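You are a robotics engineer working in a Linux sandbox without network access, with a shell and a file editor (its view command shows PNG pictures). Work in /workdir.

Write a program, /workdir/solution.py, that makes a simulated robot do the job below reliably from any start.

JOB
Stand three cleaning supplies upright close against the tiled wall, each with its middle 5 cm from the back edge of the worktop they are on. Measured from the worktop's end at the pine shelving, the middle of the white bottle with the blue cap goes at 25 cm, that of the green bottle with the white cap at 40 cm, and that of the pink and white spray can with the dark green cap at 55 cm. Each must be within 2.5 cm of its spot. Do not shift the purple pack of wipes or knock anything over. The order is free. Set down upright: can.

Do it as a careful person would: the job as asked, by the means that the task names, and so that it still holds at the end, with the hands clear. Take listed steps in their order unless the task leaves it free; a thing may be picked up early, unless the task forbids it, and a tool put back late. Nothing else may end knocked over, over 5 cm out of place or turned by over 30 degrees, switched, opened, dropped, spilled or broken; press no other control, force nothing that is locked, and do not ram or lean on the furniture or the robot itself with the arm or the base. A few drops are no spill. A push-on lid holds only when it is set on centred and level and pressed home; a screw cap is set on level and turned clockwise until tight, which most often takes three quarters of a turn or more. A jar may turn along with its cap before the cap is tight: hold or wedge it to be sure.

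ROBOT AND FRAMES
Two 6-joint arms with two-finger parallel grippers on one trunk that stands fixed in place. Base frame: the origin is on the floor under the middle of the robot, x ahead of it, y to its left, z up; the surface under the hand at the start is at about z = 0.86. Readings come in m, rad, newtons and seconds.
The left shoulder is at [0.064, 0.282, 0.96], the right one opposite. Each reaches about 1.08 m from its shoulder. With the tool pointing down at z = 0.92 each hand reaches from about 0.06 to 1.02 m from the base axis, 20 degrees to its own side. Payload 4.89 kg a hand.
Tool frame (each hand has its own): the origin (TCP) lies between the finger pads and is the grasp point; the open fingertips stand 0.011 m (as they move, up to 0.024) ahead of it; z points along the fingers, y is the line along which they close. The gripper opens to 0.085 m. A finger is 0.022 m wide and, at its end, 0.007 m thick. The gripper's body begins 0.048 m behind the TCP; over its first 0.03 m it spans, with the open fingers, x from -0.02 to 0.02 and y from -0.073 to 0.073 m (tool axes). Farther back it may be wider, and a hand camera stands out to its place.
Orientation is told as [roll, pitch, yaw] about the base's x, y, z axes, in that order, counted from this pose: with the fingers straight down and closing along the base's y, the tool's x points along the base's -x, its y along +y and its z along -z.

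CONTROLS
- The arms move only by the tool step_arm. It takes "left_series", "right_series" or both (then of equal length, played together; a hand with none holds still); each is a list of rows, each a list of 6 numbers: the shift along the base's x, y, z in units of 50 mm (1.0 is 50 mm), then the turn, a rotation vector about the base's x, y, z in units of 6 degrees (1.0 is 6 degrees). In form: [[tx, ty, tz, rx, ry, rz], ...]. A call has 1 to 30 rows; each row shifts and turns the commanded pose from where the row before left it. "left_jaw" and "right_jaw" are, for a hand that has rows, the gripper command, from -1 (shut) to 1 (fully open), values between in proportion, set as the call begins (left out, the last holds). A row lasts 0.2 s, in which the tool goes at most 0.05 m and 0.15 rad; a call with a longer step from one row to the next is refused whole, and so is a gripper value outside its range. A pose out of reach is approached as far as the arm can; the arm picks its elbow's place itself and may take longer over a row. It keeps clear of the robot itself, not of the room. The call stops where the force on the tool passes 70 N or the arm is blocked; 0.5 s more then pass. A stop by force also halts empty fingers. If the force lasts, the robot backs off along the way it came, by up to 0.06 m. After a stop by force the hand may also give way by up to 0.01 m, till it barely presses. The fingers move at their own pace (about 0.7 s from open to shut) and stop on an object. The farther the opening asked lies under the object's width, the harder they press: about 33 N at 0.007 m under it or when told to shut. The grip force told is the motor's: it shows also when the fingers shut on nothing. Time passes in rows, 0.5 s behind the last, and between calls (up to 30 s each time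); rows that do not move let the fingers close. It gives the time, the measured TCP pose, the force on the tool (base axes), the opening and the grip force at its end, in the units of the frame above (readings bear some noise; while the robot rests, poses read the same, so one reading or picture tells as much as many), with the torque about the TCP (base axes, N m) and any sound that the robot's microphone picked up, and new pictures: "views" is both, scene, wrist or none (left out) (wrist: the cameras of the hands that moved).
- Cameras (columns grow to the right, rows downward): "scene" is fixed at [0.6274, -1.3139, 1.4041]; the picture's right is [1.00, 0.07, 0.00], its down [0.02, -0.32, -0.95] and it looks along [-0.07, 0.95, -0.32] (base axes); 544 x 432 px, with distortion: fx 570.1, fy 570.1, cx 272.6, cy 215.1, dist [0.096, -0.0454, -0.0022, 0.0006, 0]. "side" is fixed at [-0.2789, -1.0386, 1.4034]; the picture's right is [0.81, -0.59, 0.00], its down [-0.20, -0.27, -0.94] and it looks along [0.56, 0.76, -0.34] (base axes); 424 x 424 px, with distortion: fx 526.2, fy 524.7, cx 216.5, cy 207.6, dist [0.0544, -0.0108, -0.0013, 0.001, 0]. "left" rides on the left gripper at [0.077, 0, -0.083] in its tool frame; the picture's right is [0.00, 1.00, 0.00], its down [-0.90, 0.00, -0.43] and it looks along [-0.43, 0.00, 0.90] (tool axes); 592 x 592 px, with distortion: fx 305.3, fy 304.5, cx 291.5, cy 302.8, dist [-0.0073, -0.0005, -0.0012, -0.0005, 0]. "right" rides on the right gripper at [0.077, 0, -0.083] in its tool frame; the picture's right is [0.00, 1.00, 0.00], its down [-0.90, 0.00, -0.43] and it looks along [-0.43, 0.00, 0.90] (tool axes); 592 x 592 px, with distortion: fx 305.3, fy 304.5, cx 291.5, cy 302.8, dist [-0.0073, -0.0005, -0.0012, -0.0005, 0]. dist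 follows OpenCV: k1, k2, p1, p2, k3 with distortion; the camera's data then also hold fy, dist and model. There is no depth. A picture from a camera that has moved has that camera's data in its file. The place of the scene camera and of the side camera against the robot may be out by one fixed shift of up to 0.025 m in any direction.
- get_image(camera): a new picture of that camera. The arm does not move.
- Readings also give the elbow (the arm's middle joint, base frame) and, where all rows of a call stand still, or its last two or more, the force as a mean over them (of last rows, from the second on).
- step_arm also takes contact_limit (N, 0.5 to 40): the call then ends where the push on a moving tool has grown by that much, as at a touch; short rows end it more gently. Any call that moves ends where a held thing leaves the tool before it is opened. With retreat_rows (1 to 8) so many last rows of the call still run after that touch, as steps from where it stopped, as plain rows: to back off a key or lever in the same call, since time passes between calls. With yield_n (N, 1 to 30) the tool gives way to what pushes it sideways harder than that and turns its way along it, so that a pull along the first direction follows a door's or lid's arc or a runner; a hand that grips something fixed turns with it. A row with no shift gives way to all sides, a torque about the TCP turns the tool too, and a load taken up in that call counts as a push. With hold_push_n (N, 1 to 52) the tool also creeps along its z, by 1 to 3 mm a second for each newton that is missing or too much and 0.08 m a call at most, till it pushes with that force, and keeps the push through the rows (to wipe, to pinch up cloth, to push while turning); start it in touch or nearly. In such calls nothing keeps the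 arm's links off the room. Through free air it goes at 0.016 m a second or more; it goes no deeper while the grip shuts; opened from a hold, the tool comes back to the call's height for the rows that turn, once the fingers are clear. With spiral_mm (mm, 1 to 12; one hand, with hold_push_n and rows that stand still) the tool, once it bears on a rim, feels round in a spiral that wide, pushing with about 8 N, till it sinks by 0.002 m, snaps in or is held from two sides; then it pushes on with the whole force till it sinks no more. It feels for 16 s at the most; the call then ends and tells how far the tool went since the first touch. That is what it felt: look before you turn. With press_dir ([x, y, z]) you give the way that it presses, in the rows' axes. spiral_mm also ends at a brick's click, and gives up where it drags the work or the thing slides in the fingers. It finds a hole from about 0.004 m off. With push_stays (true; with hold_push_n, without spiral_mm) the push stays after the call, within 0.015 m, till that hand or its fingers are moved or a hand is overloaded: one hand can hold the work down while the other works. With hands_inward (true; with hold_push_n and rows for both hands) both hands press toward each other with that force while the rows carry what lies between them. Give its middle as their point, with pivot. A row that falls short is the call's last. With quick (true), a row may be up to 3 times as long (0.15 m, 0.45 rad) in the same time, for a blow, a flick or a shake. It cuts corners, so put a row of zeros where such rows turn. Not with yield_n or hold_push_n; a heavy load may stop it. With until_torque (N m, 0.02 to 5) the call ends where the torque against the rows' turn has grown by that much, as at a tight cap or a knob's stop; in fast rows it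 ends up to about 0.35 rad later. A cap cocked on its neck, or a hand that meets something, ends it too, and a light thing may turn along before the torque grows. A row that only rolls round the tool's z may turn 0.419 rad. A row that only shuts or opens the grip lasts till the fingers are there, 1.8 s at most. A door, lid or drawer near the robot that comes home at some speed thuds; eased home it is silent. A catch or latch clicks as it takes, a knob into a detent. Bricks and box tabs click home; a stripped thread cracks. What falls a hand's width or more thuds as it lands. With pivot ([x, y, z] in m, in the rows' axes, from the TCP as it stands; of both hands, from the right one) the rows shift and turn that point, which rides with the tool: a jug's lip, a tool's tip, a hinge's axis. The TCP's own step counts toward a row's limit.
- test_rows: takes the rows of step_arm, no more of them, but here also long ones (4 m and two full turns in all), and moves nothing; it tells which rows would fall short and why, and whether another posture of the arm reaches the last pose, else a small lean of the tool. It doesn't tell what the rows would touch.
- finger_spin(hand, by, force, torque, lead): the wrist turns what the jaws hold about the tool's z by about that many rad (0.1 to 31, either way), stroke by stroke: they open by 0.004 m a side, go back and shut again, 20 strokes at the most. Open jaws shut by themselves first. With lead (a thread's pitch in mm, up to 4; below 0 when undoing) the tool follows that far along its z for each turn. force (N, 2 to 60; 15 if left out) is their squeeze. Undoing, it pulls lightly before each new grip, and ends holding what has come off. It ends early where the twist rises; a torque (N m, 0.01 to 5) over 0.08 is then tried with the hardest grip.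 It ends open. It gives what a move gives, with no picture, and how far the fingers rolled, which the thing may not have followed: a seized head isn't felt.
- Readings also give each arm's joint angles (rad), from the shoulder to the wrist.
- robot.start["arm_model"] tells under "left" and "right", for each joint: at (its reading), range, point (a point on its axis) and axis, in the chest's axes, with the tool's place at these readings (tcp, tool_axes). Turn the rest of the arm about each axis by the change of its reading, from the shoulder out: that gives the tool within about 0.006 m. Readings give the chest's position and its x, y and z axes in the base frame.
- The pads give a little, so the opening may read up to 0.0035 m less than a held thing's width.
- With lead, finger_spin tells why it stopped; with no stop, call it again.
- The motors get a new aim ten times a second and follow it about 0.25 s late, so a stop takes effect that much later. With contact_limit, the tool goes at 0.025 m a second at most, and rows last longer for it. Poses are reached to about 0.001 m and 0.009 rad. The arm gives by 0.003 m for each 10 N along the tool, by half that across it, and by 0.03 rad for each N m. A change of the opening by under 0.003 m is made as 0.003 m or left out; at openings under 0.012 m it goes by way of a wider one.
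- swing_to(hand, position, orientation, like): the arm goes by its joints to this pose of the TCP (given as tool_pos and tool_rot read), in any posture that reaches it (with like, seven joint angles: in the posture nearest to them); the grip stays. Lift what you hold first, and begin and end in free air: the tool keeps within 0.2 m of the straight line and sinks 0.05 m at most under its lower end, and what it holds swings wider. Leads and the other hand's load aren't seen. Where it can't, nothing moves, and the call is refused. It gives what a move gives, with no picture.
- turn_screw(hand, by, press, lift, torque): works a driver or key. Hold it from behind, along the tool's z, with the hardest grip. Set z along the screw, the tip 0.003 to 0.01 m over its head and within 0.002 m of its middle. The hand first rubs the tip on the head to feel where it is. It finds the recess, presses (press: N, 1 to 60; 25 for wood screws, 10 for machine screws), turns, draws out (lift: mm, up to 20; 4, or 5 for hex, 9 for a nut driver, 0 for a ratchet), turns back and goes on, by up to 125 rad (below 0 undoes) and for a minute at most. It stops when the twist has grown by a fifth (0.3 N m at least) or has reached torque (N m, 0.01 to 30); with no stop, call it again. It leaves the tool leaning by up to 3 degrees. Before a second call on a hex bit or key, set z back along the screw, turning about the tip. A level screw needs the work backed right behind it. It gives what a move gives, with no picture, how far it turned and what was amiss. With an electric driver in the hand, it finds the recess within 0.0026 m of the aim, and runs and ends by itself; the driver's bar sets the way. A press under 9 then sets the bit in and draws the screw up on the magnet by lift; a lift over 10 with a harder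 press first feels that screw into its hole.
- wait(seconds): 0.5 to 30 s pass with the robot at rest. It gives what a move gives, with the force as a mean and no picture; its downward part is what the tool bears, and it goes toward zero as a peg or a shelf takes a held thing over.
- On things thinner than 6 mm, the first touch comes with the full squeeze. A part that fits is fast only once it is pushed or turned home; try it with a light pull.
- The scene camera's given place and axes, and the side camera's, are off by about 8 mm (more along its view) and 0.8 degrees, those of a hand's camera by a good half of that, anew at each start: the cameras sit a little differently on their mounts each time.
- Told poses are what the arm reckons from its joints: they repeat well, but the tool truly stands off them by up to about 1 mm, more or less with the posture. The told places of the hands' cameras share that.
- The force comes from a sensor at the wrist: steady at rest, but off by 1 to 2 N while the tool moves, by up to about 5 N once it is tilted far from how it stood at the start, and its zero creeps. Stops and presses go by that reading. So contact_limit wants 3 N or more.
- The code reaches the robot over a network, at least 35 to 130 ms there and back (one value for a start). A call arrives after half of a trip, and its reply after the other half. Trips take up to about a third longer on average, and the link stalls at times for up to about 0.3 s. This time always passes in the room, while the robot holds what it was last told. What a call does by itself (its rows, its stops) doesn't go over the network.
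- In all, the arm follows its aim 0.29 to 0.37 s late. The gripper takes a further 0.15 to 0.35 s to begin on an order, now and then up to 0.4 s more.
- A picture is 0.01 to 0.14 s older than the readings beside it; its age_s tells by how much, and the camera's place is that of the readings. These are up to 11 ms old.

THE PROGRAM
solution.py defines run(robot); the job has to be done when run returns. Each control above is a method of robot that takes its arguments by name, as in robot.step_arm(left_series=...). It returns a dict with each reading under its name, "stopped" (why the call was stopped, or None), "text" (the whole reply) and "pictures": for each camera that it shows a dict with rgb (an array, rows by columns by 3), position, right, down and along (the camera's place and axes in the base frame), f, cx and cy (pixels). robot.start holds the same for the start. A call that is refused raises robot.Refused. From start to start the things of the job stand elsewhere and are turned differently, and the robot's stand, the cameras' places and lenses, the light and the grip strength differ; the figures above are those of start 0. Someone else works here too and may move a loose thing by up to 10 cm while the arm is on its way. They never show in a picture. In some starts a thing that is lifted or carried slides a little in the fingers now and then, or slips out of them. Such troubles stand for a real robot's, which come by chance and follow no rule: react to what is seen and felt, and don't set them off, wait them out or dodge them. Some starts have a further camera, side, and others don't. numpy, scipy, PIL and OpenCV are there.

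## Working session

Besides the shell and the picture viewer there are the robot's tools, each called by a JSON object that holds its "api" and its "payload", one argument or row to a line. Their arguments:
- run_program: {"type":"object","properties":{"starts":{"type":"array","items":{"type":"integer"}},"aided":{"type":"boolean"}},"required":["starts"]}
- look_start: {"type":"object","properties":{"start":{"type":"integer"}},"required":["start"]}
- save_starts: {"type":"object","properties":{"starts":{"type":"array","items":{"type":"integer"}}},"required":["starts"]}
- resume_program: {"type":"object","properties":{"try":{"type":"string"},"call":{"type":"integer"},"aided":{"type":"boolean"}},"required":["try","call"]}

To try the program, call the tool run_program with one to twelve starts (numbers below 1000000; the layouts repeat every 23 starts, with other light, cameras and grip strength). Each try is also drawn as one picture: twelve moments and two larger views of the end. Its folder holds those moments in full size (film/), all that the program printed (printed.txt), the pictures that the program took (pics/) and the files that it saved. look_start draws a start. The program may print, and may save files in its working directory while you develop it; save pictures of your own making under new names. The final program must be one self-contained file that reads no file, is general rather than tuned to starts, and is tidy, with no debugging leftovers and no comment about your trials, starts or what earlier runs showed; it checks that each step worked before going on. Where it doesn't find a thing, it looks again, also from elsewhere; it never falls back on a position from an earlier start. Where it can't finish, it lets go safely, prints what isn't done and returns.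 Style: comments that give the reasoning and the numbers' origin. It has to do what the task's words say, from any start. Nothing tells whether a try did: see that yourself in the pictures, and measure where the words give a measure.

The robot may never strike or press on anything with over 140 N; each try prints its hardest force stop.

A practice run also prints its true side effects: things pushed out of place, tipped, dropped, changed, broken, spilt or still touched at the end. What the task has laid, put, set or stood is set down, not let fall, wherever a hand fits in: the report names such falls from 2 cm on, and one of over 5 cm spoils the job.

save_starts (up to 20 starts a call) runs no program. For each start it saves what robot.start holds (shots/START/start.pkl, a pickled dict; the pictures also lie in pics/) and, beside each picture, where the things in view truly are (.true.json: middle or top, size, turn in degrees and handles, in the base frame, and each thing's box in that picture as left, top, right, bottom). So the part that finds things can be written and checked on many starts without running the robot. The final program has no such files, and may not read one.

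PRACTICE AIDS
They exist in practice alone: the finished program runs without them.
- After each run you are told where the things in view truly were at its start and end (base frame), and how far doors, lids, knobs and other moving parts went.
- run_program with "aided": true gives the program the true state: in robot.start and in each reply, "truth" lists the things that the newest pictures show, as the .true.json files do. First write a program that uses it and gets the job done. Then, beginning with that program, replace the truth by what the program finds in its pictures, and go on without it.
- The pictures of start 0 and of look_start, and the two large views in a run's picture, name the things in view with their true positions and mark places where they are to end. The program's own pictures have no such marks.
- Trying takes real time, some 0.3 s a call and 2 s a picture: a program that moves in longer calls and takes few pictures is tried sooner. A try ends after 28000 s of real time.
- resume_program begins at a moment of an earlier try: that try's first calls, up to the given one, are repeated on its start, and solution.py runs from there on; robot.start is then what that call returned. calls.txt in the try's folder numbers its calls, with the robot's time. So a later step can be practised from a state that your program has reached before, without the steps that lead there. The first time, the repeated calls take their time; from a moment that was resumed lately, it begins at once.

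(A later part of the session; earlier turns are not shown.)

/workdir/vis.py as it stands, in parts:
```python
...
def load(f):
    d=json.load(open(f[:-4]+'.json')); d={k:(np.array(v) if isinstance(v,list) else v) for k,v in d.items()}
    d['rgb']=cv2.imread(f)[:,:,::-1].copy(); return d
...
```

{"api": "run_program", "payload": {
  "starts": [200,202,204,205,206,207,209,210,212,216,219,220]
}}

```text
start 200: the program ran to its end; ended at 274 s after 122 calls; force stops 0; side effects: none; picture: runs/019_start200/film.png
truly, at the start (base frame, m): cream cleaner middle [0.504, 0.146, 0.963], turned 0.0 degrees; kitchen unit worktop top [0.641, -0.203, 0.86], turned -90.0 degrees; washing-up liquid middle [0.286, -0.027, 0.972], turned 0.0 degrees; air freshener can middle [0.379, 0.028, 0.957], turned 91.0 degrees; pack of floor wipes middle [0.303, -0.534, 0.886], turned 91.0 degrees; cream cleaner flip lid middle [0.504, 0.146, 1.07], turned to -0.0 degrees (shut 0.0, open 150.0); vinegar bowl middle [0.6, -0.34, 0.894], turned 0.0 degrees; steel scourer middle [0.69, -0.23, 0.877]; sponge middle [0.58, -0.17, 0.876]; lid middle [0.379, 0.028, 1.05], turned 91.0 degrees; water jug middle [0.83, -0.34, 0.965], turned -160.0 degrees; wooden scrubbing brush middle [0.59, 0.28, 0.907], turned 0.0 degrees; mug middle [0.59, -0.51, 0.907], turned 150.0 degrees; sign slider middle [0.642, 0.573, 1.278], slid to 0.0 (shut 0.0, open 0.058); towel roll middle [0.666, 0.53, 1.051]; nail brush middle [0.665, 0.02, 0.877], turned 88.0 degrees
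truly, at the end (base frame, m): cream cleaner middle [0.99, 0.192, 0.963], turned 38.0 degrees; kitchen unit worktop top [0.641, -0.203, 0.86], turned -90.0 degrees; washing-up liquid middle [0.99, 0.041, 0.973], turned -3.0 degrees; air freshener can middle [0.987, -0.106, 0.957], turned 68.0 degrees; pack of floor wipes middle [0.303, -0.534, 0.886], turned 91.0 degrees; sesame jar middle [0.632, 0.568, 1.544], turned -90.0 degrees
truly, parts that move: cream cleaner flip lid turns from 0 (shut) to 150 (open) degrees: -0 at the start, -0 to -0 on the way, -0 at the end; sign slider slides from 0 (shut) to 58 (open) mm: 0 at the start, 0 to 0 on the way, 0 at the end; water mister button slides from 0 (shut) to 4 (open) mm: -0 at the start, -0 to -0 on the way, -0 at the end; vinegar mister button slides from 0 (shut) to 4 (open) mm: -0 at the start, -0 to -0 on the way, -0 at the end; soap mister button slides from 0 (shut) to 4 (open) mm: -0 at the start, -0 to -0 on the way, -0 at the end; top kitchen unit drawer slides from 0 (shut) to 655 (open) mm: 0 at the start, 0 to 0 on the way, 0 at the end
Done: the white bottle stands 3 mm from its spot.
Done: the green bottle stands 3 mm from its spot.
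Done: the spray can stands 4 mm from its spot.

start 202: the program ran to its end; ended at 291 s after 122 calls; force stops 0; side effects: none; picture: runs/019_start202/film.png
truly, at the start (base frame, m): cream cleaner middle [0.555, 0.276, 0.963], turned 0.0 degrees; kitchen unit worktop top [0.641, -0.303, 0.86], turned -90.0 degrees; washing-up liquid middle [0.291, 0.008, 0.972], turned 0.0 degrees; air freshener can middle [0.338, 0.087, 0.957], turned -158.0 degrees; pack of floor wipes middle [0.351, -0.359, 0.886], turned 101.0 degrees; cream cleaner flip lid middle [0.555, 0.276, 1.07], turned to -0.0 degrees (shut 0.0, open 150.0); lid middle [0.338, 0.087, 1.05], turned -158.0 degrees; wooden scrubbing brush middle [0.59, 0.18, 0.907], turned 0.0 degrees; towel roll middle [0.666, 0.43, 1.051]; vinegar mister button middle [0.753, 0.32, 0.981], slid to -0.0 (shut 0.0, open 0.004); vinegar mister cap middle [0.753, 0.32, 0.978], turned -70.0 degrees; water mister button middle [0.784, 0.271, 0.981], slid to -0.0 (shut 0.0, open 0.004); water mister cap middle [0.784, 0.271, 0.978], turned -70.0 degrees; soap mister button middle [0.8, 0.328, 0.981], slid to -0.0 (shut 0.0, open 0.004); soap mister cap middle [0.8, 0.328, 0.978], turned -70.0 degrees; vinegar mister middle [0.753, 0.32, 0.915], turned -70.0 degrees
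truly, at the end (base frame, m): cream cleaner middle [0.985, 0.096, 0.963], turned 23.0 degrees; kitchen unit worktop top [0.641, -0.303, 0.86], turned -90.0 degrees; washing-up liquid middle [0.987, -0.054, 0.973], turned 5.0 degrees; air freshener can middle [0.986, -0.204, 0.957], turned 172.0 degrees; pack of floor wipes middle [0.351, -0.359, 0.886], turned 101.0 degrees; sesame jar middle [0.632, 0.468, 1.544], turned -90.0 degrees; sign slider middle [0.642, 0.473, 1.278], slid to 0.0 (shut 0.0, open 0.058); semolina jar middle [0.612, 0.598, 1.539], turned -92.0 degrees
truly, parts that move: cream cleaner flip lid turns from 0 (shut) to 150 (open) degrees: -0 at the start, -0 to -0 on the way, -0 at the end; vinegar mister button slides from 0 (shut) to 4 (open) mm: -0 at the start, -0 to -0 on the way, -0 at the end; water mister button slides from 0 (shut) to 4 (open) mm: -0 at the start, -0 to -0 on the way, -0 at the end; soap mister button slides from 0 (shut) to 4 (open) mm: -0 at the start, -0 to -0 on the way, -0 at the end; sign slider slides from 0 (shut) to 58 (open) mm: 0 at the start, 0 to 0 on the way, 0 at the end; top kitchen unit drawer slides from 0 (shut) to 655 (open) mm: 0 at the start, 0 to 0 on the way, 0 at the end
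Done: the white bottle stands 5 mm from its spot.
Done: the green bottle stands 3 mm from its spot.
Done: the spray can stands 2 mm from its spot.

start 204: the program ran to its end; ended at 263 s after 118 calls; force stops 0; side effects: none; picture: runs/019_start204/film.png
truly, at the start (base frame, m): cream cleaner middle [0.442, 0.168, 0.963], turned 0.0 degrees; kitchen unit worktop top [0.591, -0.203, 0.86], turned -90.0 degrees; washing-up liquid middle [0.275, 0.011, 0.972], turned 0.0 degrees; air freshener can middle [0.233, -0.198, 0.957], turned -160.0 degrees; pack of floor wipes middle [0.308, -0.429, 0.886], turned 176.0 degrees; cream cleaner flip lid middle [0.442, 0.168, 1.07], turned to -0.0 degrees (shut 0.0, open 150.0); vinegar bowl middle [0.55, -0.34, 0.894], turned 0.0 degrees; water jug middle [0.78, -0.34, 0.965], turned -160.0 degrees; steel scourer middle [0.64, -0.23, 0.877]; wooden scrubbing brush middle [0.54, 0.28, 0.907], turned 0.0 degrees; sponge middle [0.53, -0.17, 0.876]; towel roll middle [0.616, 0.53, 1.051]; sign slider middle [0.592, 0.573, 1.278], slid to 0.0 (shut 0.0, open 0.058); mug middle [0.54, -0.51, 0.907], turned 150.0 degrees; vinegar mister cap middle [0.703, 0.42, 0.978], turned -70.0 degrees; water mister button middle [0.734, 0.371, 0.981], slid to -0.0 (shut 0.0, open 0.004)
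truly, at the end (base frame, m): cream cleaner middle [0.937, 0.196, 0.963], turned 27.0 degrees; kitchen unit worktop top [0.591, -0.203, 0.86], turned -90.0 degrees; washing-up liquid middle [0.938, 0.045, 0.972], turned 5.0 degrees; air freshener can middle [0.939, -0.106, 0.957], turned -148.0 degrees; pack of floor wipes middle [0.308, -0.429, 0.886], turned 176.0 degrees; sesame jar middle [0.582, 0.568, 1.544], turned -90.0 degrees; sign slider middle [0.592, 0.573, 1.278], slid to 0.0 (shut 0.0, open 0.058)
truly, parts that move: cream cleaner flip lid turns from 0 (shut) to 150 (open) degrees: -0 at the start, -0 to -0 on the way, -0 at the end; sign slider slides from 0 (shut) to 58 (open) mm: 0 at the start, 0 to 0 on the way, 0 at the end; water mister button slides from 0 (shut) to 4 (open) mm: -0 at the start, -0 to -0 on the way, -0 at the end; vinegar mister button slides from 0 (shut) to 4 (open) mm: -0 at the start, -0 to -0 on the way, -0 at the end; soap mister button slides from 0 (shut) to 4 (open) mm: -0 at the start, -0 to -0 on the way, -0 at the end
Done: the white bottle stands 3 mm from its spot.
Done: the green bottle stands 3 mm from its spot.
Done: the spray can stands 2 mm from its spot.

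start 205: the program ran to its end; ended at 445 s after 177 calls; force stops 0; side effects: none; picture: runs/019_start205/film.png
truly, at the start (base frame, m): cream cleaner middle [0.425, 0.03, 0.963], turned 0.0 degrees; kitchen unit worktop top [0.591, -0.303, 0.86], turned -90.0 degrees; washing-up liquid middle [0.274, -0.331, 0.972], turned 0.0 degrees; air freshener can middle [0.406, -0.175, 0.957], turned -132.0 degrees; pack of floor wipes middle [0.296, -0.562, 0.886], turned 173.0 degrees; cream cleaner flip lid middle [0.425, 0.03, 1.07], turned to -0.0 degrees (shut 0.0, open 150.0); wooden scrubbing brush middle [0.54, 0.18, 0.907], turned 0.0 degrees; lid middle [0.406, -0.175, 1.05], turned -132.0 degrees; vinegar bowl middle [0.55, -0.44, 0.894], turned 0.0 degrees; steel scourer middle [0.64, -0.33, 0.877]; sponge middle [0.53, -0.27, 0.876]; water jug middle [0.78, -0.44, 0.965], turned -160.0 degrees; towel roll middle [0.616, 0.43, 1.051]; water mister button middle [0.734, 0.271, 0.981], slid to -0.0 (shut 0.0, open 0.004); water mister cap middle [0.734, 0.271, 0.978], turned -70.0 degrees; spray arm middle [0.545, -0.07, 0.868], turned 84.0 degrees
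truly, at the end (base frame, m): cream cleaner middle [0.942, 0.093, 0.963], turned 27.0 degrees; kitchen unit worktop top [0.591, -0.303, 0.86], turned -90.0 degrees; washing-up liquid middle [0.943, -0.057, 0.972], turned 4.0 degrees; air freshener can middle [0.941, -0.205, 0.957], turned -121.0 degrees; pack of floor wipes middle [0.296, -0.562, 0.886], turned 173.0 degrees; dishwasher sign middle [0.621, 0.478, 1.278], turned 0.0 degrees
truly, parts that move: cream cleaner flip lid turns from 0 (shut) to 150 (open) degrees: -0 at the start, -0 to -0 on the way, -0 at the end; water mister button slides from 0 (shut) to 4 (open) mm: -0 at the start, -0 to -0 on the way, -0 at the end; vinegar mister button slides from 0 (shut) to 4 (open) mm: -0 at the start, -0 to -0 on the way, -0 at the end; soap mister button slides from 0 (shut) to 4 (open) mm: -0 at the start, -0 to -0 on the way, -0 at the end; top kitchen unit drawer slides from 0 (shut) to 655 (open) mm: 0 at the start, 0 to 0 on the way, 0 at the end; second kitchen unit drawer slides from 0 (shut) to 655 (open) mm: 0 at the start, 0 to 0 on the way, 0 at the end
The green bottle needs another try: it is turned otherwise than it seemed.
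The green bottle needs another try: it is turned otherwise than it seemed.
Done: the white bottle stands 1 mm from its spot.
Done: the green bottle stands 1 mm from its spot.
Done: the spray can stands 2 mm from its spot.

start 206: the program ran to its end; ended at 255 s after 118 calls; force stops 0; side effects: none; picture: runs/019_start206/film.png
truly, at the start (base frame, m): cream cleaner middle [0.432, 0.264, 0.963], turned 0.0 degrees; kitchen unit worktop top [0.591, -0.203, 0.86], turned -90.0 degrees; washing-up liquid middle [0.343, 0.149, 0.972], turned 0.0 degrees; air freshener can middle [0.443, -0.015, 0.957], turned 152.0 degrees; pack of floor wipes middle [0.356, -0.375, 0.886], turned 70.0 degrees; cream cleaner flip lid middle [0.432, 0.264, 1.07], turned to -0.0 degrees (shut 0.0, open 150.0); lid middle [0.443, -0.015, 1.05], turned 152.0 degrees; wooden scrubbing brush middle [0.54, 0.28, 0.907], turned 0.0 degrees; towel roll middle [0.616, 0.53, 1.051]; sponge middle [0.53, -0.17, 0.876]; vinegar mister button middle [0.703, 0.42, 0.981], slid to -0.0 (shut 0.0, open 0.004); vinegar mister cap middle [0.703, 0.42, 0.978], turned -70.0 degrees; sign slider middle [0.592, 0.573, 1.278], slid to 0.0 (shut 0.0, open 0.058); water mister button middle [0.734, 0.371, 0.981], slid to -0.0 (shut 0.0, open 0.004); water mister cap middle [0.734, 0.371, 0.978], turned -70.0 degrees; dishwasher sign middle [0.621, 0.578, 1.278], turned 0.0 degrees
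truly, at the end (base frame, m): cream cleaner middle [0.938, 0.193, 0.963], turned 2.0 degrees; kitchen unit worktop top [0.591, -0.203, 0.86], turned -90.0 degrees; washing-up liquid middle [0.938, 0.042, 0.972], turned 0.0 degrees; air freshener can middle [0.936, -0.107, 0.957], turned 121.0 degrees; pack of floor wipes middle [0.356, -0.375, 0.886], turned 70.0 degrees; sesame jar middle [0.582, 0.568, 1.544], turned -90.0 degrees; sign slider middle [0.592, 0.573, 1.278], slid to 0.0 (shut 0.0, open 0.058)
truly, parts that move: cream cleaner flip lid turns from 0 (shut) to 150 (open) degrees: -0 at the start, -0 to -0 on the way, -0 at the end; vinegar mister button slides from 0 (shut) to 4 (open) mm: -0 at the start, -0 to -0 on the way, -0 at the end; sign slider slides from 0 (shut) to 58 (open) mm: 0 at the start, 0 to 0 on the way, 0 at the end; water mister button slides from 0 (shut) to 4 (open) mm: -0 at the start, -0 to -0 on the way, -0 at the end; soap mister button slides from 0 (shut) to 4 (open) mm: -0 at the start, -0 to -0 on the way, -0 at the end
Done: the white bottle stands 5 mm from its spot.
Done: the green bottle stands 5 mm from its spot.
Done: the spray can stands 4 mm from its spot.

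start 207: the program ran to its end; ended at 258 s after 116 calls; force stops 0; side effects: none; picture: runs/019_start207/film.png
truly, at the start (base frame, m): cream cleaner middle [0.537, 0.163, 0.963], turned 0.0 degrees; kitchen unit worktop top [0.591, -0.253, 0.86], turned -90.0 degrees; washing-up liquid middle [0.321, 0.037, 0.972], turned 0.0 degrees; air freshener can middle [0.447, -0.073, 0.957], turned 23.0 degrees; pack of floor wipes middle [0.311, -0.351, 0.886], turned 109.0 degrees; cream cleaner flip lid middle [0.537, 0.163, 1.07], turned to -0.0 degrees (shut 0.0, open 150.0); lid middle [0.447, -0.073, 1.05], turned 23.0 degrees; sponge middle [0.53, -0.22, 0.876]; wooden scrubbing brush middle [0.54, 0.23, 0.907], turned 0.0 degrees; towel roll middle [0.616, 0.48, 1.051]; nail brush middle [0.615, -0.03, 0.877], turned 88.0 degrees; spray arm middle [0.545, -0.02, 0.868], turned 84.0 degrees; vinegar mister button middle [0.703, 0.37, 0.981], slid to -0.0 (shut 0.0, open 0.004); vinegar mister cap middle [0.703, 0.37, 0.978], turned -70.0 degrees; steel scourer middle [0.64, -0.28, 0.877]; water mister button middle [0.734, 0.321, 0.981], slid to -0.0 (shut 0.0, open 0.004)
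truly, at the end (base frame, m): cream cleaner middle [0.937, 0.142, 0.963], turned 18.0 degrees; kitchen unit worktop top [0.591, -0.253, 0.86], turned -90.0 degrees; washing-up liquid middle [0.939, -0.008, 0.972], turned 1.0 degrees; air freshener can middle [0.938, -0.158, 0.957], turned -7.0 degrees; pack of floor wipes middle [0.311, -0.351, 0.886], turned 109.0 degrees
truly, parts that move: cream cleaner flip lid turns from 0 (shut) to 150 (open) degrees: -0 at the start, -0 to -0 on the way, -0 at the end; vinegar mister button slides from 0 (shut) to 4 (open) mm: -0 at the start, -0 to -0 on the way, -0 at the end; water mister button slides from 0 (shut) to 4 (open) mm: -0 at the start, -0 to -0 on the way, -0 at the end; soap mister button slides from 0 (shut) to 4 (open) mm: -0 at the start, -0 to -0 on the way, -0 at the end
Done: the white bottle stands 4 mm from its spot.
Done: the green bottle stands 3 mm from its spot.
Done: the spray can stands 3 mm from its spot.

start 209: the program ran to its end; ended at 284 s after 120 calls; force stops 0; side effects: none; picture: runs/019_start209/film.png
truly, at the start (base frame, m): cream cleaner middle [0.241, 0.177, 0.963], turned 0.0 degrees; kitchen unit worktop top [0.591, -0.253, 0.86], turned -90.0 degrees; washing-up liquid middle [0.459, 0.005, 0.972], turned 0.0 degrees; air freshener can middle [0.428, 0.12, 0.957], turned 26.0 degrees; pack of floor wipes middle [0.279, -0.126, 0.886], turned -98.0 degrees; lid middle [0.428, 0.12, 1.05], turned 26.0 degrees; sponge middle [0.53, -0.22, 0.876]; towel roll middle [0.616, 0.48, 1.051]; nail brush middle [0.615, -0.03, 0.877], turned 88.0 degrees; spray arm middle [0.545, -0.02, 0.868], turned 84.0 degrees; sign slider middle [0.592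, 0.523, 1.278], slid to 0.0 (shut 0.0, open 0.058); cream cleaner flip lid middle [0.241, 0.177, 1.07], turned to -0.0 degrees (shut 0.0, open 150.0); steel scourer middle [0.64, -0.28, 0.877]; dishwasher sign middle [0.621, 0.528, 1.278], turned 0.0 degrees; wooden scrubbing brush middle [0.54, 0.23, 0.907], turned 0.0 degrees; vinegar mister button middle [0.703, 0.37, 0.981], slid to -0.0 (shut 0.0, open 0.004)
truly, at the end (base frame, m): cream cleaner middle [0.939, 0.142, 0.963], turned -161.0 degrees; kitchen unit worktop top [0.591, -0.253, 0.86], turned -90.0 degrees; washing-up liquid middle [0.938, -0.008, 0.973], turned -1.0 degrees; air freshener can middle [0.937, -0.158, 0.957], turned -24.0 degrees; pack of floor wipes middle [0.279, -0.126, 0.886], turned -98.0 degrees; sesame jar middle [0.582, 0.518, 1.544], turned -90.0 degrees; sign slider middle [0.592, 0.523, 1.278], slid to 0.0 (shut 0.0, open 0.058); dishwasher sign middle [0.621, 0.528, 1.278], turned 0.0 degrees; semolina jar middle [0.562, 0.648, 1.539], turned -92.0 degrees
truly, parts that move: sign slider slides from 0 (shut) to 58 (open) mm: 0 at the start, 0 to 0 on the way, 0 at the end; cream cleaner flip lid turns from 0 (shut) to 150 (open) degrees: -0 at the start, -0 to -0 on the way, -0 at the end; vinegar mister button slides from 0 (shut) to 4 (open) mm: -0 at the start, -0 to -0 on the way, -0 at the end; water mister button slides from 0 (shut) to 4 (open) mm: -0 at the start, -0 to -0 on the way, -0 at the end; soap mister button slides from 0 (shut) to 4 (open) mm: -0 at the start, -0 to -0 on the way, -0 at the end; top kitchen unit drawer slides from 0 (shut) to 655 (open) mm: 0 at the start, 0 to 0 on the way, 0 at the end; second kitchen unit drawer slides from 0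 (shut) to 655 (open) mm: 0 at the start, 0 to 0 on the way, 0 at the end
Done: the white bottle stands 2 mm from its spot.
Done: the green bottle stands 3 mm from its spot.
Done: the spray can stands 3 mm from its spot.

start 210: the program ran to its end; ended at 320 s after 146 calls; force stops 0; side effects: none; picture: runs/019_start210/film.png
truly, at the start (base frame, m): cream cleaner middle [0.118, 0.122, 0.82], turned -20.0 degrees; kitchen unit worktop top [0.591, -0.203, 0.86], turned -90.0 degrees; washing-up liquid middle [0.397, 0.0, 0.972], turned 0.0 degrees; air freshener can middle [0.383, 0.151, 0.957], turned -107.0 degrees; pack of floor wipes middle [0.338, -0.381, 0.886], turned 48.0 degrees; lid middle [0.383, 0.151, 1.05], turned -107.0 degrees; wooden scrubbing brush middle [0.54, 0.28, 0.907], turned 0.0 degrees; towel roll middle [0.616, 0.53, 1.051]; vinegar mister button middle [0.703, 0.42, 0.981], slid to -0.0 (shut 0.0, open 0.004); vinegar mister cap middle [0.703, 0.42, 0.978], turned -70.0 degrees; water mister button middle [0.734, 0.371, 0.981], slid to -0.0 (shut 0.0, open 0.004); water mister cap middle [0.734, 0.371, 0.978], turned -70.0 degrees; vinegar mister middle [0.703, 0.42, 0.915], turned -70.0 degrees; soap mister button middle [0.75, 0.428, 0.981], slid to -0.0 (shut 0.0, open 0.004); soap mister cap middle [0.75, 0.428, 0.978], turned -70.0 degrees; sign slider middle [0.592, 0.573, 1.278], slid to 0.0 (shut 0.0, open 0.058)
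truly, at the end (base frame, m): cream cleaner middle [0.937, 0.194, 0.963], turned 123.0 degrees; kitchen unit worktop top [0.591, -0.203, 0.86], turned -90.0 degrees; washing-up liquid middle [0.952, 0.044, 0.973], turned 4.0 degrees; air freshener can middle [0.935, -0.107, 0.957], turned -148.0 degrees; pack of floor wipes middle [0.338, -0.381, 0.886], turned 48.0 degrees; sesame jar middle [0.582, 0.568, 1.544], turned -90.0 degrees; sign slider middle [0.592, 0.573, 1.278], slid to 0.0 (shut 0.0, open 0.058)
truly, parts that move: vinegar mister button slides from 0 (shut) to 4 (open) mm: -0 at the start, -0 to -0 on the way, -0 at the end; water mister button slides from 0 (shut) to 4 (open) mm: -0 at the start, -0 to -0 on the way, -0 at the end; soap mister button slides from 0 (shut) to 4 (open) mm: -0 at the start, -0 to -0 on the way, -0 at the end; sign slider slides from 0 (shut) to 58 (open) mm: 0 at the start, 0 to 0 on the way, 0 at the end; cream cleaner flip lid turns from 0 (shut) to 150 (open) degrees: 0 at the start, 0 to 0 on the way, -0 at the end; top kitchen unit drawer slides from 0 (shut) to 655 (open) mm: 0 at the start, 0 to 0 on the way, 0 at the end
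The green bottle needs another try: it slipped out of the fingers.
Done: the white bottle stands 4 mm from its spot.
Done: the green bottle stands 14 mm from its spot.
Done: the spray can stands 4 mm from its spot.

start 212: the program ran to its end; ended at 280 s after 121 calls; force stops 0; side effects: none; picture: runs/019_start212/film.png
truly, at the start (base frame, m): cream cleaner middle [0.463, 0.246, 0.963], turned 0.0 degrees; kitchen unit worktop top [0.591, -0.203, 0.86], turned -90.0 degrees; washing-up liquid middle [0.293, 0.178, 0.972], turned 0.0 degrees; air freshener can middle [0.228, -0.119, 0.957], turned 71.0 degrees; pack of floor wipes middle [0.337, -0.414, 0.886], turned -171.0 degrees; cream cleaner flip lid middle [0.463, 0.246, 1.07], turned to -0.0 degrees (shut 0.0, open 150.0); sponge middle [0.53, -0.17, 0.876]; steel scourer middle [0.64, -0.23, 0.877]; nail brush middle [0.615, 0.02, 0.877], turned 88.0 degrees; spray arm middle [0.545, 0.03, 0.868], turned 84.0 degrees; wooden scrubbing brush middle [0.54, 0.28, 0.907], turned 0.0 degrees; vinegar bowl middle [0.55, -0.34, 0.894], turned 0.0 degrees; lid middle [0.228, -0.119, 1.05], turned 71.0 degrees; water mister button middle [0.734, 0.371, 0.981], slid to -0.0 (shut 0.0, open 0.004); water mister cap middle [0.734, 0.371, 0.978], turned -70.0 degrees; towel roll middle [0.616, 0.53, 1.051]
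truly, at the end (base frame, m): cream cleaner middle [0.937, 0.195, 0.963], turned 2.0 degrees; kitchen unit worktop top [0.591, -0.203, 0.86], turned -90.0 degrees; washing-up liquid middle [0.938, 0.045, 0.973], turned -179.0 degrees; air freshener can middle [0.938, -0.104, 0.957], turned 60.0 degrees; pack of floor wipes middle [0.337, -0.414, 0.886], turned -171.0 degrees; sesame jar middle [0.582, 0.568, 1.544], turned -90.0 degrees; sign slider middle [0.592, 0.573, 1.278], slid to 0.0 (shut 0.0, open 0.058)
truly, parts that move: cream cleaner flip lid turns from 0 (shut) to 150 (open) degrees: -0 at the start, -0 to -0 on the way, -0 at the end; water mister button slides from 0 (shut) to 4 (open) mm: -0 at the start, -0 to -0 on the way, -0 at the end; sign slider slides from 0 (shut) to 58 (open) mm: 0 at the start, 0 to 0 on the way, 0 at the end; soap mister button slides from 0 (shut) to 4 (open) mm: -0 at the start, -0 to -0 on the way, -0 at the end; vinegar mister button slides from 0 (shut) to 4 (open) mm: -0 at the start, -0 to -0 on the way, -0 at the end
Done: the white bottle stands 3 mm from its spot.
Done: the green bottle stands 3 mm from its spot.
Done: the spray can stands 2 mm from its spot.

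start 216: the program ran to its end; ended at 476 s after 193 calls; force stops 0; side effects: none; picture: runs/019_start216/film.png
truly, at the start (base frame, m): cream cleaner middle [0.318, 0.048, 0.963], turned 0.0 degrees; kitchen unit worktop top [0.641, -0.303, 0.86], turned -90.0 degrees; washing-up liquid middle [0.853, -0.149, 0.885], turned 150.0 degrees; air freshener can middle [0.442, -0.351, 0.957], turned -45.0 degrees; pack of floor wipes middle [0.354, -0.67, 0.886], turned 89.0 degrees; lid middle [0.442, -0.351, 1.05], turned -45.0 degrees; cream cleaner flip lid middle [0.318, 0.048, 1.07], turned to -0.0 degrees (shut 0.0, open 150.0); wooden scrubbing brush middle [0.59, 0.18, 0.907], turned 0.0 degrees; water mister button middle [0.784, 0.271, 0.981], slid to -0.0 (shut 0.0, open 0.004); vinegar mister cap middle [0.753, 0.32, 0.978], turned -70.0 degrees; water mister cap middle [0.784, 0.271, 0.978], turned -70.0 degrees; sponge middle [0.58, -0.27, 0.876]; towel roll middle [0.666, 0.43, 1.051]; vinegar bowl middle [0.6, -0.44, 0.894], turned 0.0 degrees; steel scourer middle [0.69, -0.33, 0.877]; spray arm middle [0.595, -0.07, 0.868], turned 84.0 degrees
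truly, at the end (base frame, m): cream cleaner middle [0.987, 0.096, 0.963], turned 30.0 degrees; kitchen unit worktop top [0.641, -0.303, 0.86], turned -90.0 degrees; washing-up liquid middle [0.989, -0.054, 0.973], turned -172.0 degrees; air freshener can middle [0.985, -0.204, 0.957], turned -19.0 degrees; pack of floor wipes middle [0.354, -0.67, 0.886], turned 89.0 degrees; sesame jar middle [0.632, 0.468, 1.544], turned -90.0 degrees; sign slider middle [0.642, 0.473, 1.278], slid to 0.0 (shut 0.0, open 0.058); semolina jar middle [0.612, 0.598, 1.539], turned -92.0 degrees
truly, parts that move: cream cleaner flip lid turns from 0 (shut) to 150 (open) degrees: -0 at the start, -0 to -0 on the way, -0 at the end; water mister button slides from 0 (shut) to 4 (open) mm: -0 at the start, -0 to -0 on the way, -0 at the end; sign slider slides from 0 (shut) to 58 (open) mm: 0 at the start, 0 to 0 on the way, 0 at the end; vinegar mister button slides from 0 (shut) to 4 (open) mm: -0 at the start, -0 to -0 on the way, -0 at the end; soap mister button slides from 0 (shut) to 4 (open) mm: -0 at the start, -0 to -0 on the way, -0 at the end; top kitchen unit drawer slides from 0 (shut) to 655 (open) mm: 0 at the start, 0 to 0 on the way, 0 at the end; second kitchen unit drawer slides from 0 (shut) to 655 (open) mm: 0 at the start, 0 to 0 on the way, 0 at the end
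Done: the white bottle stands 4 mm from its spot.
Done: the green bottle stands 4 mm from its spot.
Done: the spray can stands 8 mm from its spot.

start 219: the program ran to its end; ended at 352 s after 149 calls; force stops 0; side effects: none; picture: runs/019_start219/film.png
truly, at the start (base frame, m): cream cleaner middle [0.551, 0.404, 0.963], turned 0.0 degrees; kitchen unit worktop top [0.641, -0.203, 0.86], turned -90.0 degrees; washing-up liquid middle [0.376, 0.124, 0.972], turned 0.0 degrees; air freshener can middle [0.387, 0.021, 0.957], turned 129.0 degrees; pack of floor wipes middle [0.334, -0.153, 0.886], turned -42.0 degrees; cream cleaner flip lid middle [0.551, 0.404, 1.07], turned to -0.0 degrees (shut 0.0, open 150.0); lid middle [0.387, 0.021, 1.05], turned 129.0 degrees; wooden scrubbing brush middle [0.59, 0.28, 0.907], turned 0.0 degrees; sponge middle [0.58, -0.17, 0.876]; towel roll middle [0.666, 0.53, 1.051]; vinegar mister button middle [0.753, 0.42, 0.981], slid to -0.0 (shut 0.0, open 0.004); vinegar mister cap middle [0.753, 0.42, 0.978], turned -70.0 degrees; spray arm middle [0.595, 0.03, 0.868], turned 84.0 degrees; water mister button middle [0.784, 0.371, 0.981], slid to -0.0 (shut 0.0, open 0.004); water mister cap middle [0.784, 0.371, 0.978], turned -70.0 degrees; nail brush middle [0.665, 0.02, 0.877], turned 88.0 degrees
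truly, at the end (base frame, m): cream cleaner middle [0.987, 0.196, 0.963], turned 3.0 degrees; kitchen unit worktop top [0.641, -0.203, 0.86], turned -90.0 degrees; washing-up liquid middle [0.99, 0.044, 0.973], turned 10.0 degrees; air freshener can middle [0.989, -0.106, 0.957], turned 99.0 degrees; pack of floor wipes middle [0.334, -0.153, 0.886], turned -42.0 degrees; sesame jar middle [0.632, 0.568, 1.544], turned -90.0 degrees
truly, parts that move: cream cleaner flip lid turns from 0 (shut) to 150 (open) degrees: -0 at the start, -0 to -0 on the way, -0 at the end; vinegar mister button slides from 0 (shut) to 4 (open) mm: -0 at the start, -0 to -0 on the way, -0 at the end; water mister button slides from 0 (shut) to 4 (open) mm: -0 at the start, -0 to -0 on the way, -0 at the end; sign slider slides from 0 (shut) to 58 (open) mm: 0 at the start, 0 to 0 on the way, 0 at the end; soap mister button slides from 0 (shut) to 4 (open) mm: -0 at the start, -0 to -0 on the way, -0 at the end; top kitchen unit drawer slides from 0 (shut) to 655 (open) mm: 0 at the start, 0 to 0 on the way, 0 at the end
Done: the white bottle stands 6 mm from its spot.
Done: the green bottle stands 4 mm from its spot.
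Done: the spray can stands 1 mm from its spot.

start 220: the program ran to its end; ended at 408 s after 164 calls; force stops 0; side effects: none; picture: runs/019_start220/film.png
truly, at the start (base frame, m): cream cleaner middle [0.528, 0.534, 0.963], turned 0.0 degrees; kitchen unit worktop top [0.591, -0.053, 0.86], turned -90.0 degrees; washing-up liquid middle [0.272, 0.446, 0.972], turned 0.0 degrees; air freshener can middle [0.263, 0.097, 0.957], turned -17.0 degrees; pack of floor wipes middle [0.321, -0.152, 0.886], turned 141.0 degrees; cream cleaner flip lid middle [0.528, 0.534, 1.07], turned to -0.0 degrees (shut 0.0, open 150.0); towel roll middle [0.616, 0.68, 1.051]; lid middle [0.263, 0.097, 1.05], turned -17.0 degrees; wooden scrubbing brush middle [0.54, 0.43, 0.907], turned 0.0 degrees; vinegar mister button middle [0.703, 0.57, 0.981], slid to -0.0 (shut 0.0, open 0.004); vinegar mister cap middle [0.703, 0.57, 0.978], turned -70.0 degrees; water mister button middle [0.734, 0.521, 0.981], slid to -0.0 (shut 0.0, open 0.004); water mister cap middle [0.734, 0.521, 0.978], turned -70.0 degrees; sign slider middle [0.592, 0.723, 1.278], slid to 0.0 (shut 0.0, open 0.058); dishwasher sign middle [0.621, 0.728, 1.278], turned 0.0 degrees; soap mister button middle [0.75, 0.578, 0.981], slid to -0.0 (shut 0.0, open 0.004)
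truly, at the end (base frame, m): cream cleaner middle [0.937, 0.34, 0.963], turned 29.0 degrees; kitchen unit worktop top [0.591, -0.053, 0.86], turned -90.0 degrees; washing-up liquid middle [0.939, 0.191, 0.972], turned -175.0 degrees; air freshener can middle [0.936, 0.041, 0.957], turned -38.0 degrees; pack of floor wipes middle [0.321, -0.152, 0.886], turned 141.0 degrees
truly, parts that move: cream cleaner flip lid turns from 0 (shut) to 150 (open) degrees: -0 at the start, -0 to -0 on the way, -0 at the end; vinegar mister button slides from 0 (shut) to 4 (open) mm: -0 at the start, -0 to -0 on the way, -0 at the end; water mister button slides from 0 (shut) to 4 (open) mm: -0 at the start, -0 to -0 on the way, -0 at the end; sign slider slides from 0 (shut) to 58 (open) mm: 0 at the start, 0 to 0 on the way, 0 at the end; soap mister button slides from 0 (shut) to 4 (open) mm: -0 at the start, -0 to -0 on the way, -0 at the end
The green bottle needs another try: it is turned otherwise than it seemed.
Done: the white bottle stands 5 mm from its spot.
Done: the green bottle stands 3 mm from its spot.
Done: the spray can stands 4 mm from its spot.
```

```bash
cd /workdir; ls runs/019_start210; cut -c1-200 runs/019_start210/calls.txt | sed -n 55,100p
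```

```text
calls.txt
film
film.png
pics
printed.txt
solution.py
55 119.6 s step_arm
56 121.7 s step_arm
57 127.7 s step_arm
58 127.8 s get_image
59 132.3 s step_arm
60 132.4 s get_image
61 136.9 s step_arm
62 139.4 s step_arm
63 139.4 s get_image
64 141.1 s step_arm
65 141.2 s get_image
66 144.1 s step_arm
67 144.1 s get_image
68 147.6 s step_arm
69 147.7 s get_image
70 151.2 s step_arm
71 151.2 s get_image
72 155.3 s step_arm
73 157.2 s step_arm
74 159.7 s step_arm
75 164.9 s step_arm
76 167.8 s step_arm
77 170.9 s step_arm
78 174.2 s step_arm
79 174.3 s get_image
80 174.4 s get_image
81 177.0 s step_arm
82 179.7 s step_arm
83 179.7 s get_image
84 179.9 s get_image
85 187.1 s step_arm
86 189.2 s step_arm
87 193.9 s step_arm
88 194.0 s get_image
89 197.8 s step_arm
90 197.9 s get_image
91 201.7 s step_arm
92 204.2 s step_arm
93 204.3 s get_image
94 206.0 s step_arm
95 206.0 s get_image
96 208.8 s step_arm
97 208.8 s get_image
98 212.1 s step_arm
99 212.2 s get_image
100 215.4 s step_arm
```

View /workdir/runs/019_start210/film.png

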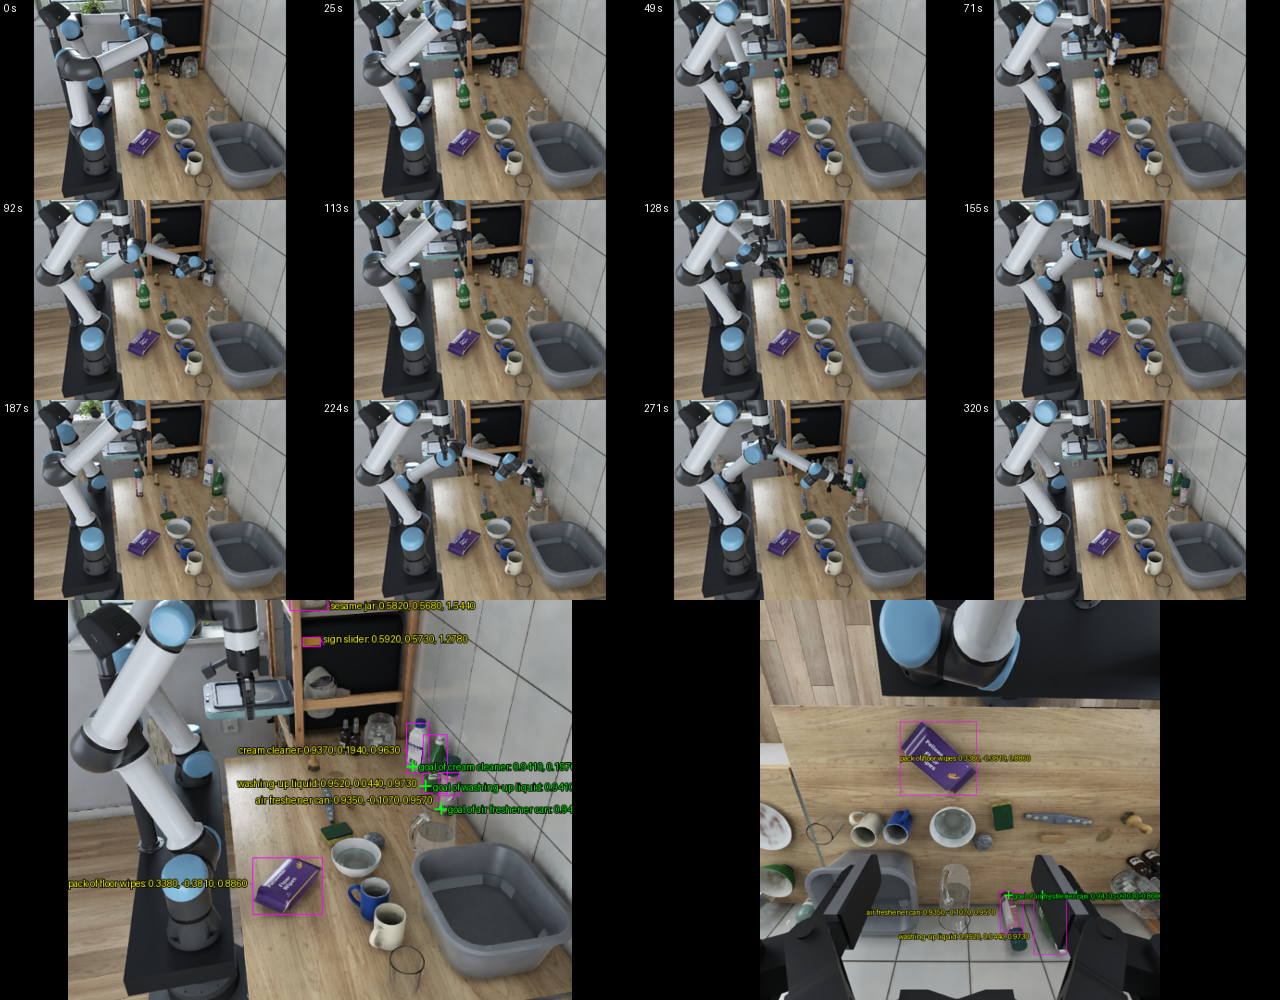

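```bash
cd /workdir; sed -n 112,146p runs/019_start210/calls.txt | tr '\n' ';'; ls runs/019_start210/pics | grep png | tail -22 | tr '\n' ' '; python3 - <<'E'
import glob,cv2,numpy as np,json
fs=sorted(glob.glob('/workdir/runs/019_start210/pics/*.png'))[-14:-2]
ims=[]
for f in fs:
    im=cv2.resize(cv2.imread(f),(400,400),interpolation=cv2.INTER_AREA); cv2.putText(im,f.split('/')[-1],(5,20),0,.6,(0,255,255),2); ims.append(im)
    try: print(f.split('/')[-1],np.round(json.load(open(f[:-3]+'json'))['position'],3))
    except Exception as e: print(e)
cv2.imwrite('/workdir/pics/a.png',np.vstack([np.hstack(ims[i:i+4]) for i in range(0,12,4)]))
E
```

```text
112 244.9 s step_arm;113 244.9 s get_image;114 245.1 s get_image;115 247.6 s step_arm;116 250.4 s step_arm;117 250.4 s get_image;118 250.6 s get_image;119 256.9 s step_arm;120 259.0 s step_arm;121 264.5 s step_arm;122 264.6 s get_image;123 271.0 s step_arm;124 271.0 s get_image;125 276.1 s step_arm;126 278.6 s step_arm;127 278.7 s get_image;128 280.2 s step_arm;129 280.3 s get_image;130 282.9 s step_arm;131 283.0 s get_image;132 288.2 s step_arm;133 288.3 s get_image;134 291.3 s step_arm;135 295.2 s step_arm;136 300.1 s step_arm;137 303.2 s step_arm;138 306.5 s step_arm;139 306.6 s get_image;140 306.7 s get_image;141 309.3 s step_arm;142 312.0 s step_arm;143 312.1 s get_image;144 312.3 s get_image;145 318.3 s step_arm;146 320.4 s step_arm;114_left.png 117_left.png 119_left.png 122_left.png 124_left.png 126_left.png 128_left.png 132_left.png 140_left.png 141_right.png 144_left.png 145_right.png 150_left.png 153_left.png 156_left.png 158_left.png 160_left.png 163_left.png 170_left.png 171_right.png 174_left.png 175_right.png 140_left.png [0.467 0.215 1.309]
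141_right.png [ 0.468 -0.174  1.309]
144_left.png [0.283 0.2   1.453]
145_right.png [ 0.285 -0.251  1.454]
150_left.png [ 0.639 -0.11   1.143]
153_left.png [ 0.698 -0.107  1.023]
156_left.png [ 0.788 -0.108  0.979]
158_left.png [ 0.788 -0.108  1.002]
160_left.png [ 0.815 -0.106  1.003]
163_left.png [ 0.816 -0.106  0.979]
170_left.png [0.468 0.215 1.308]
171_right.png [ 0.468 -0.175  1.308]
```

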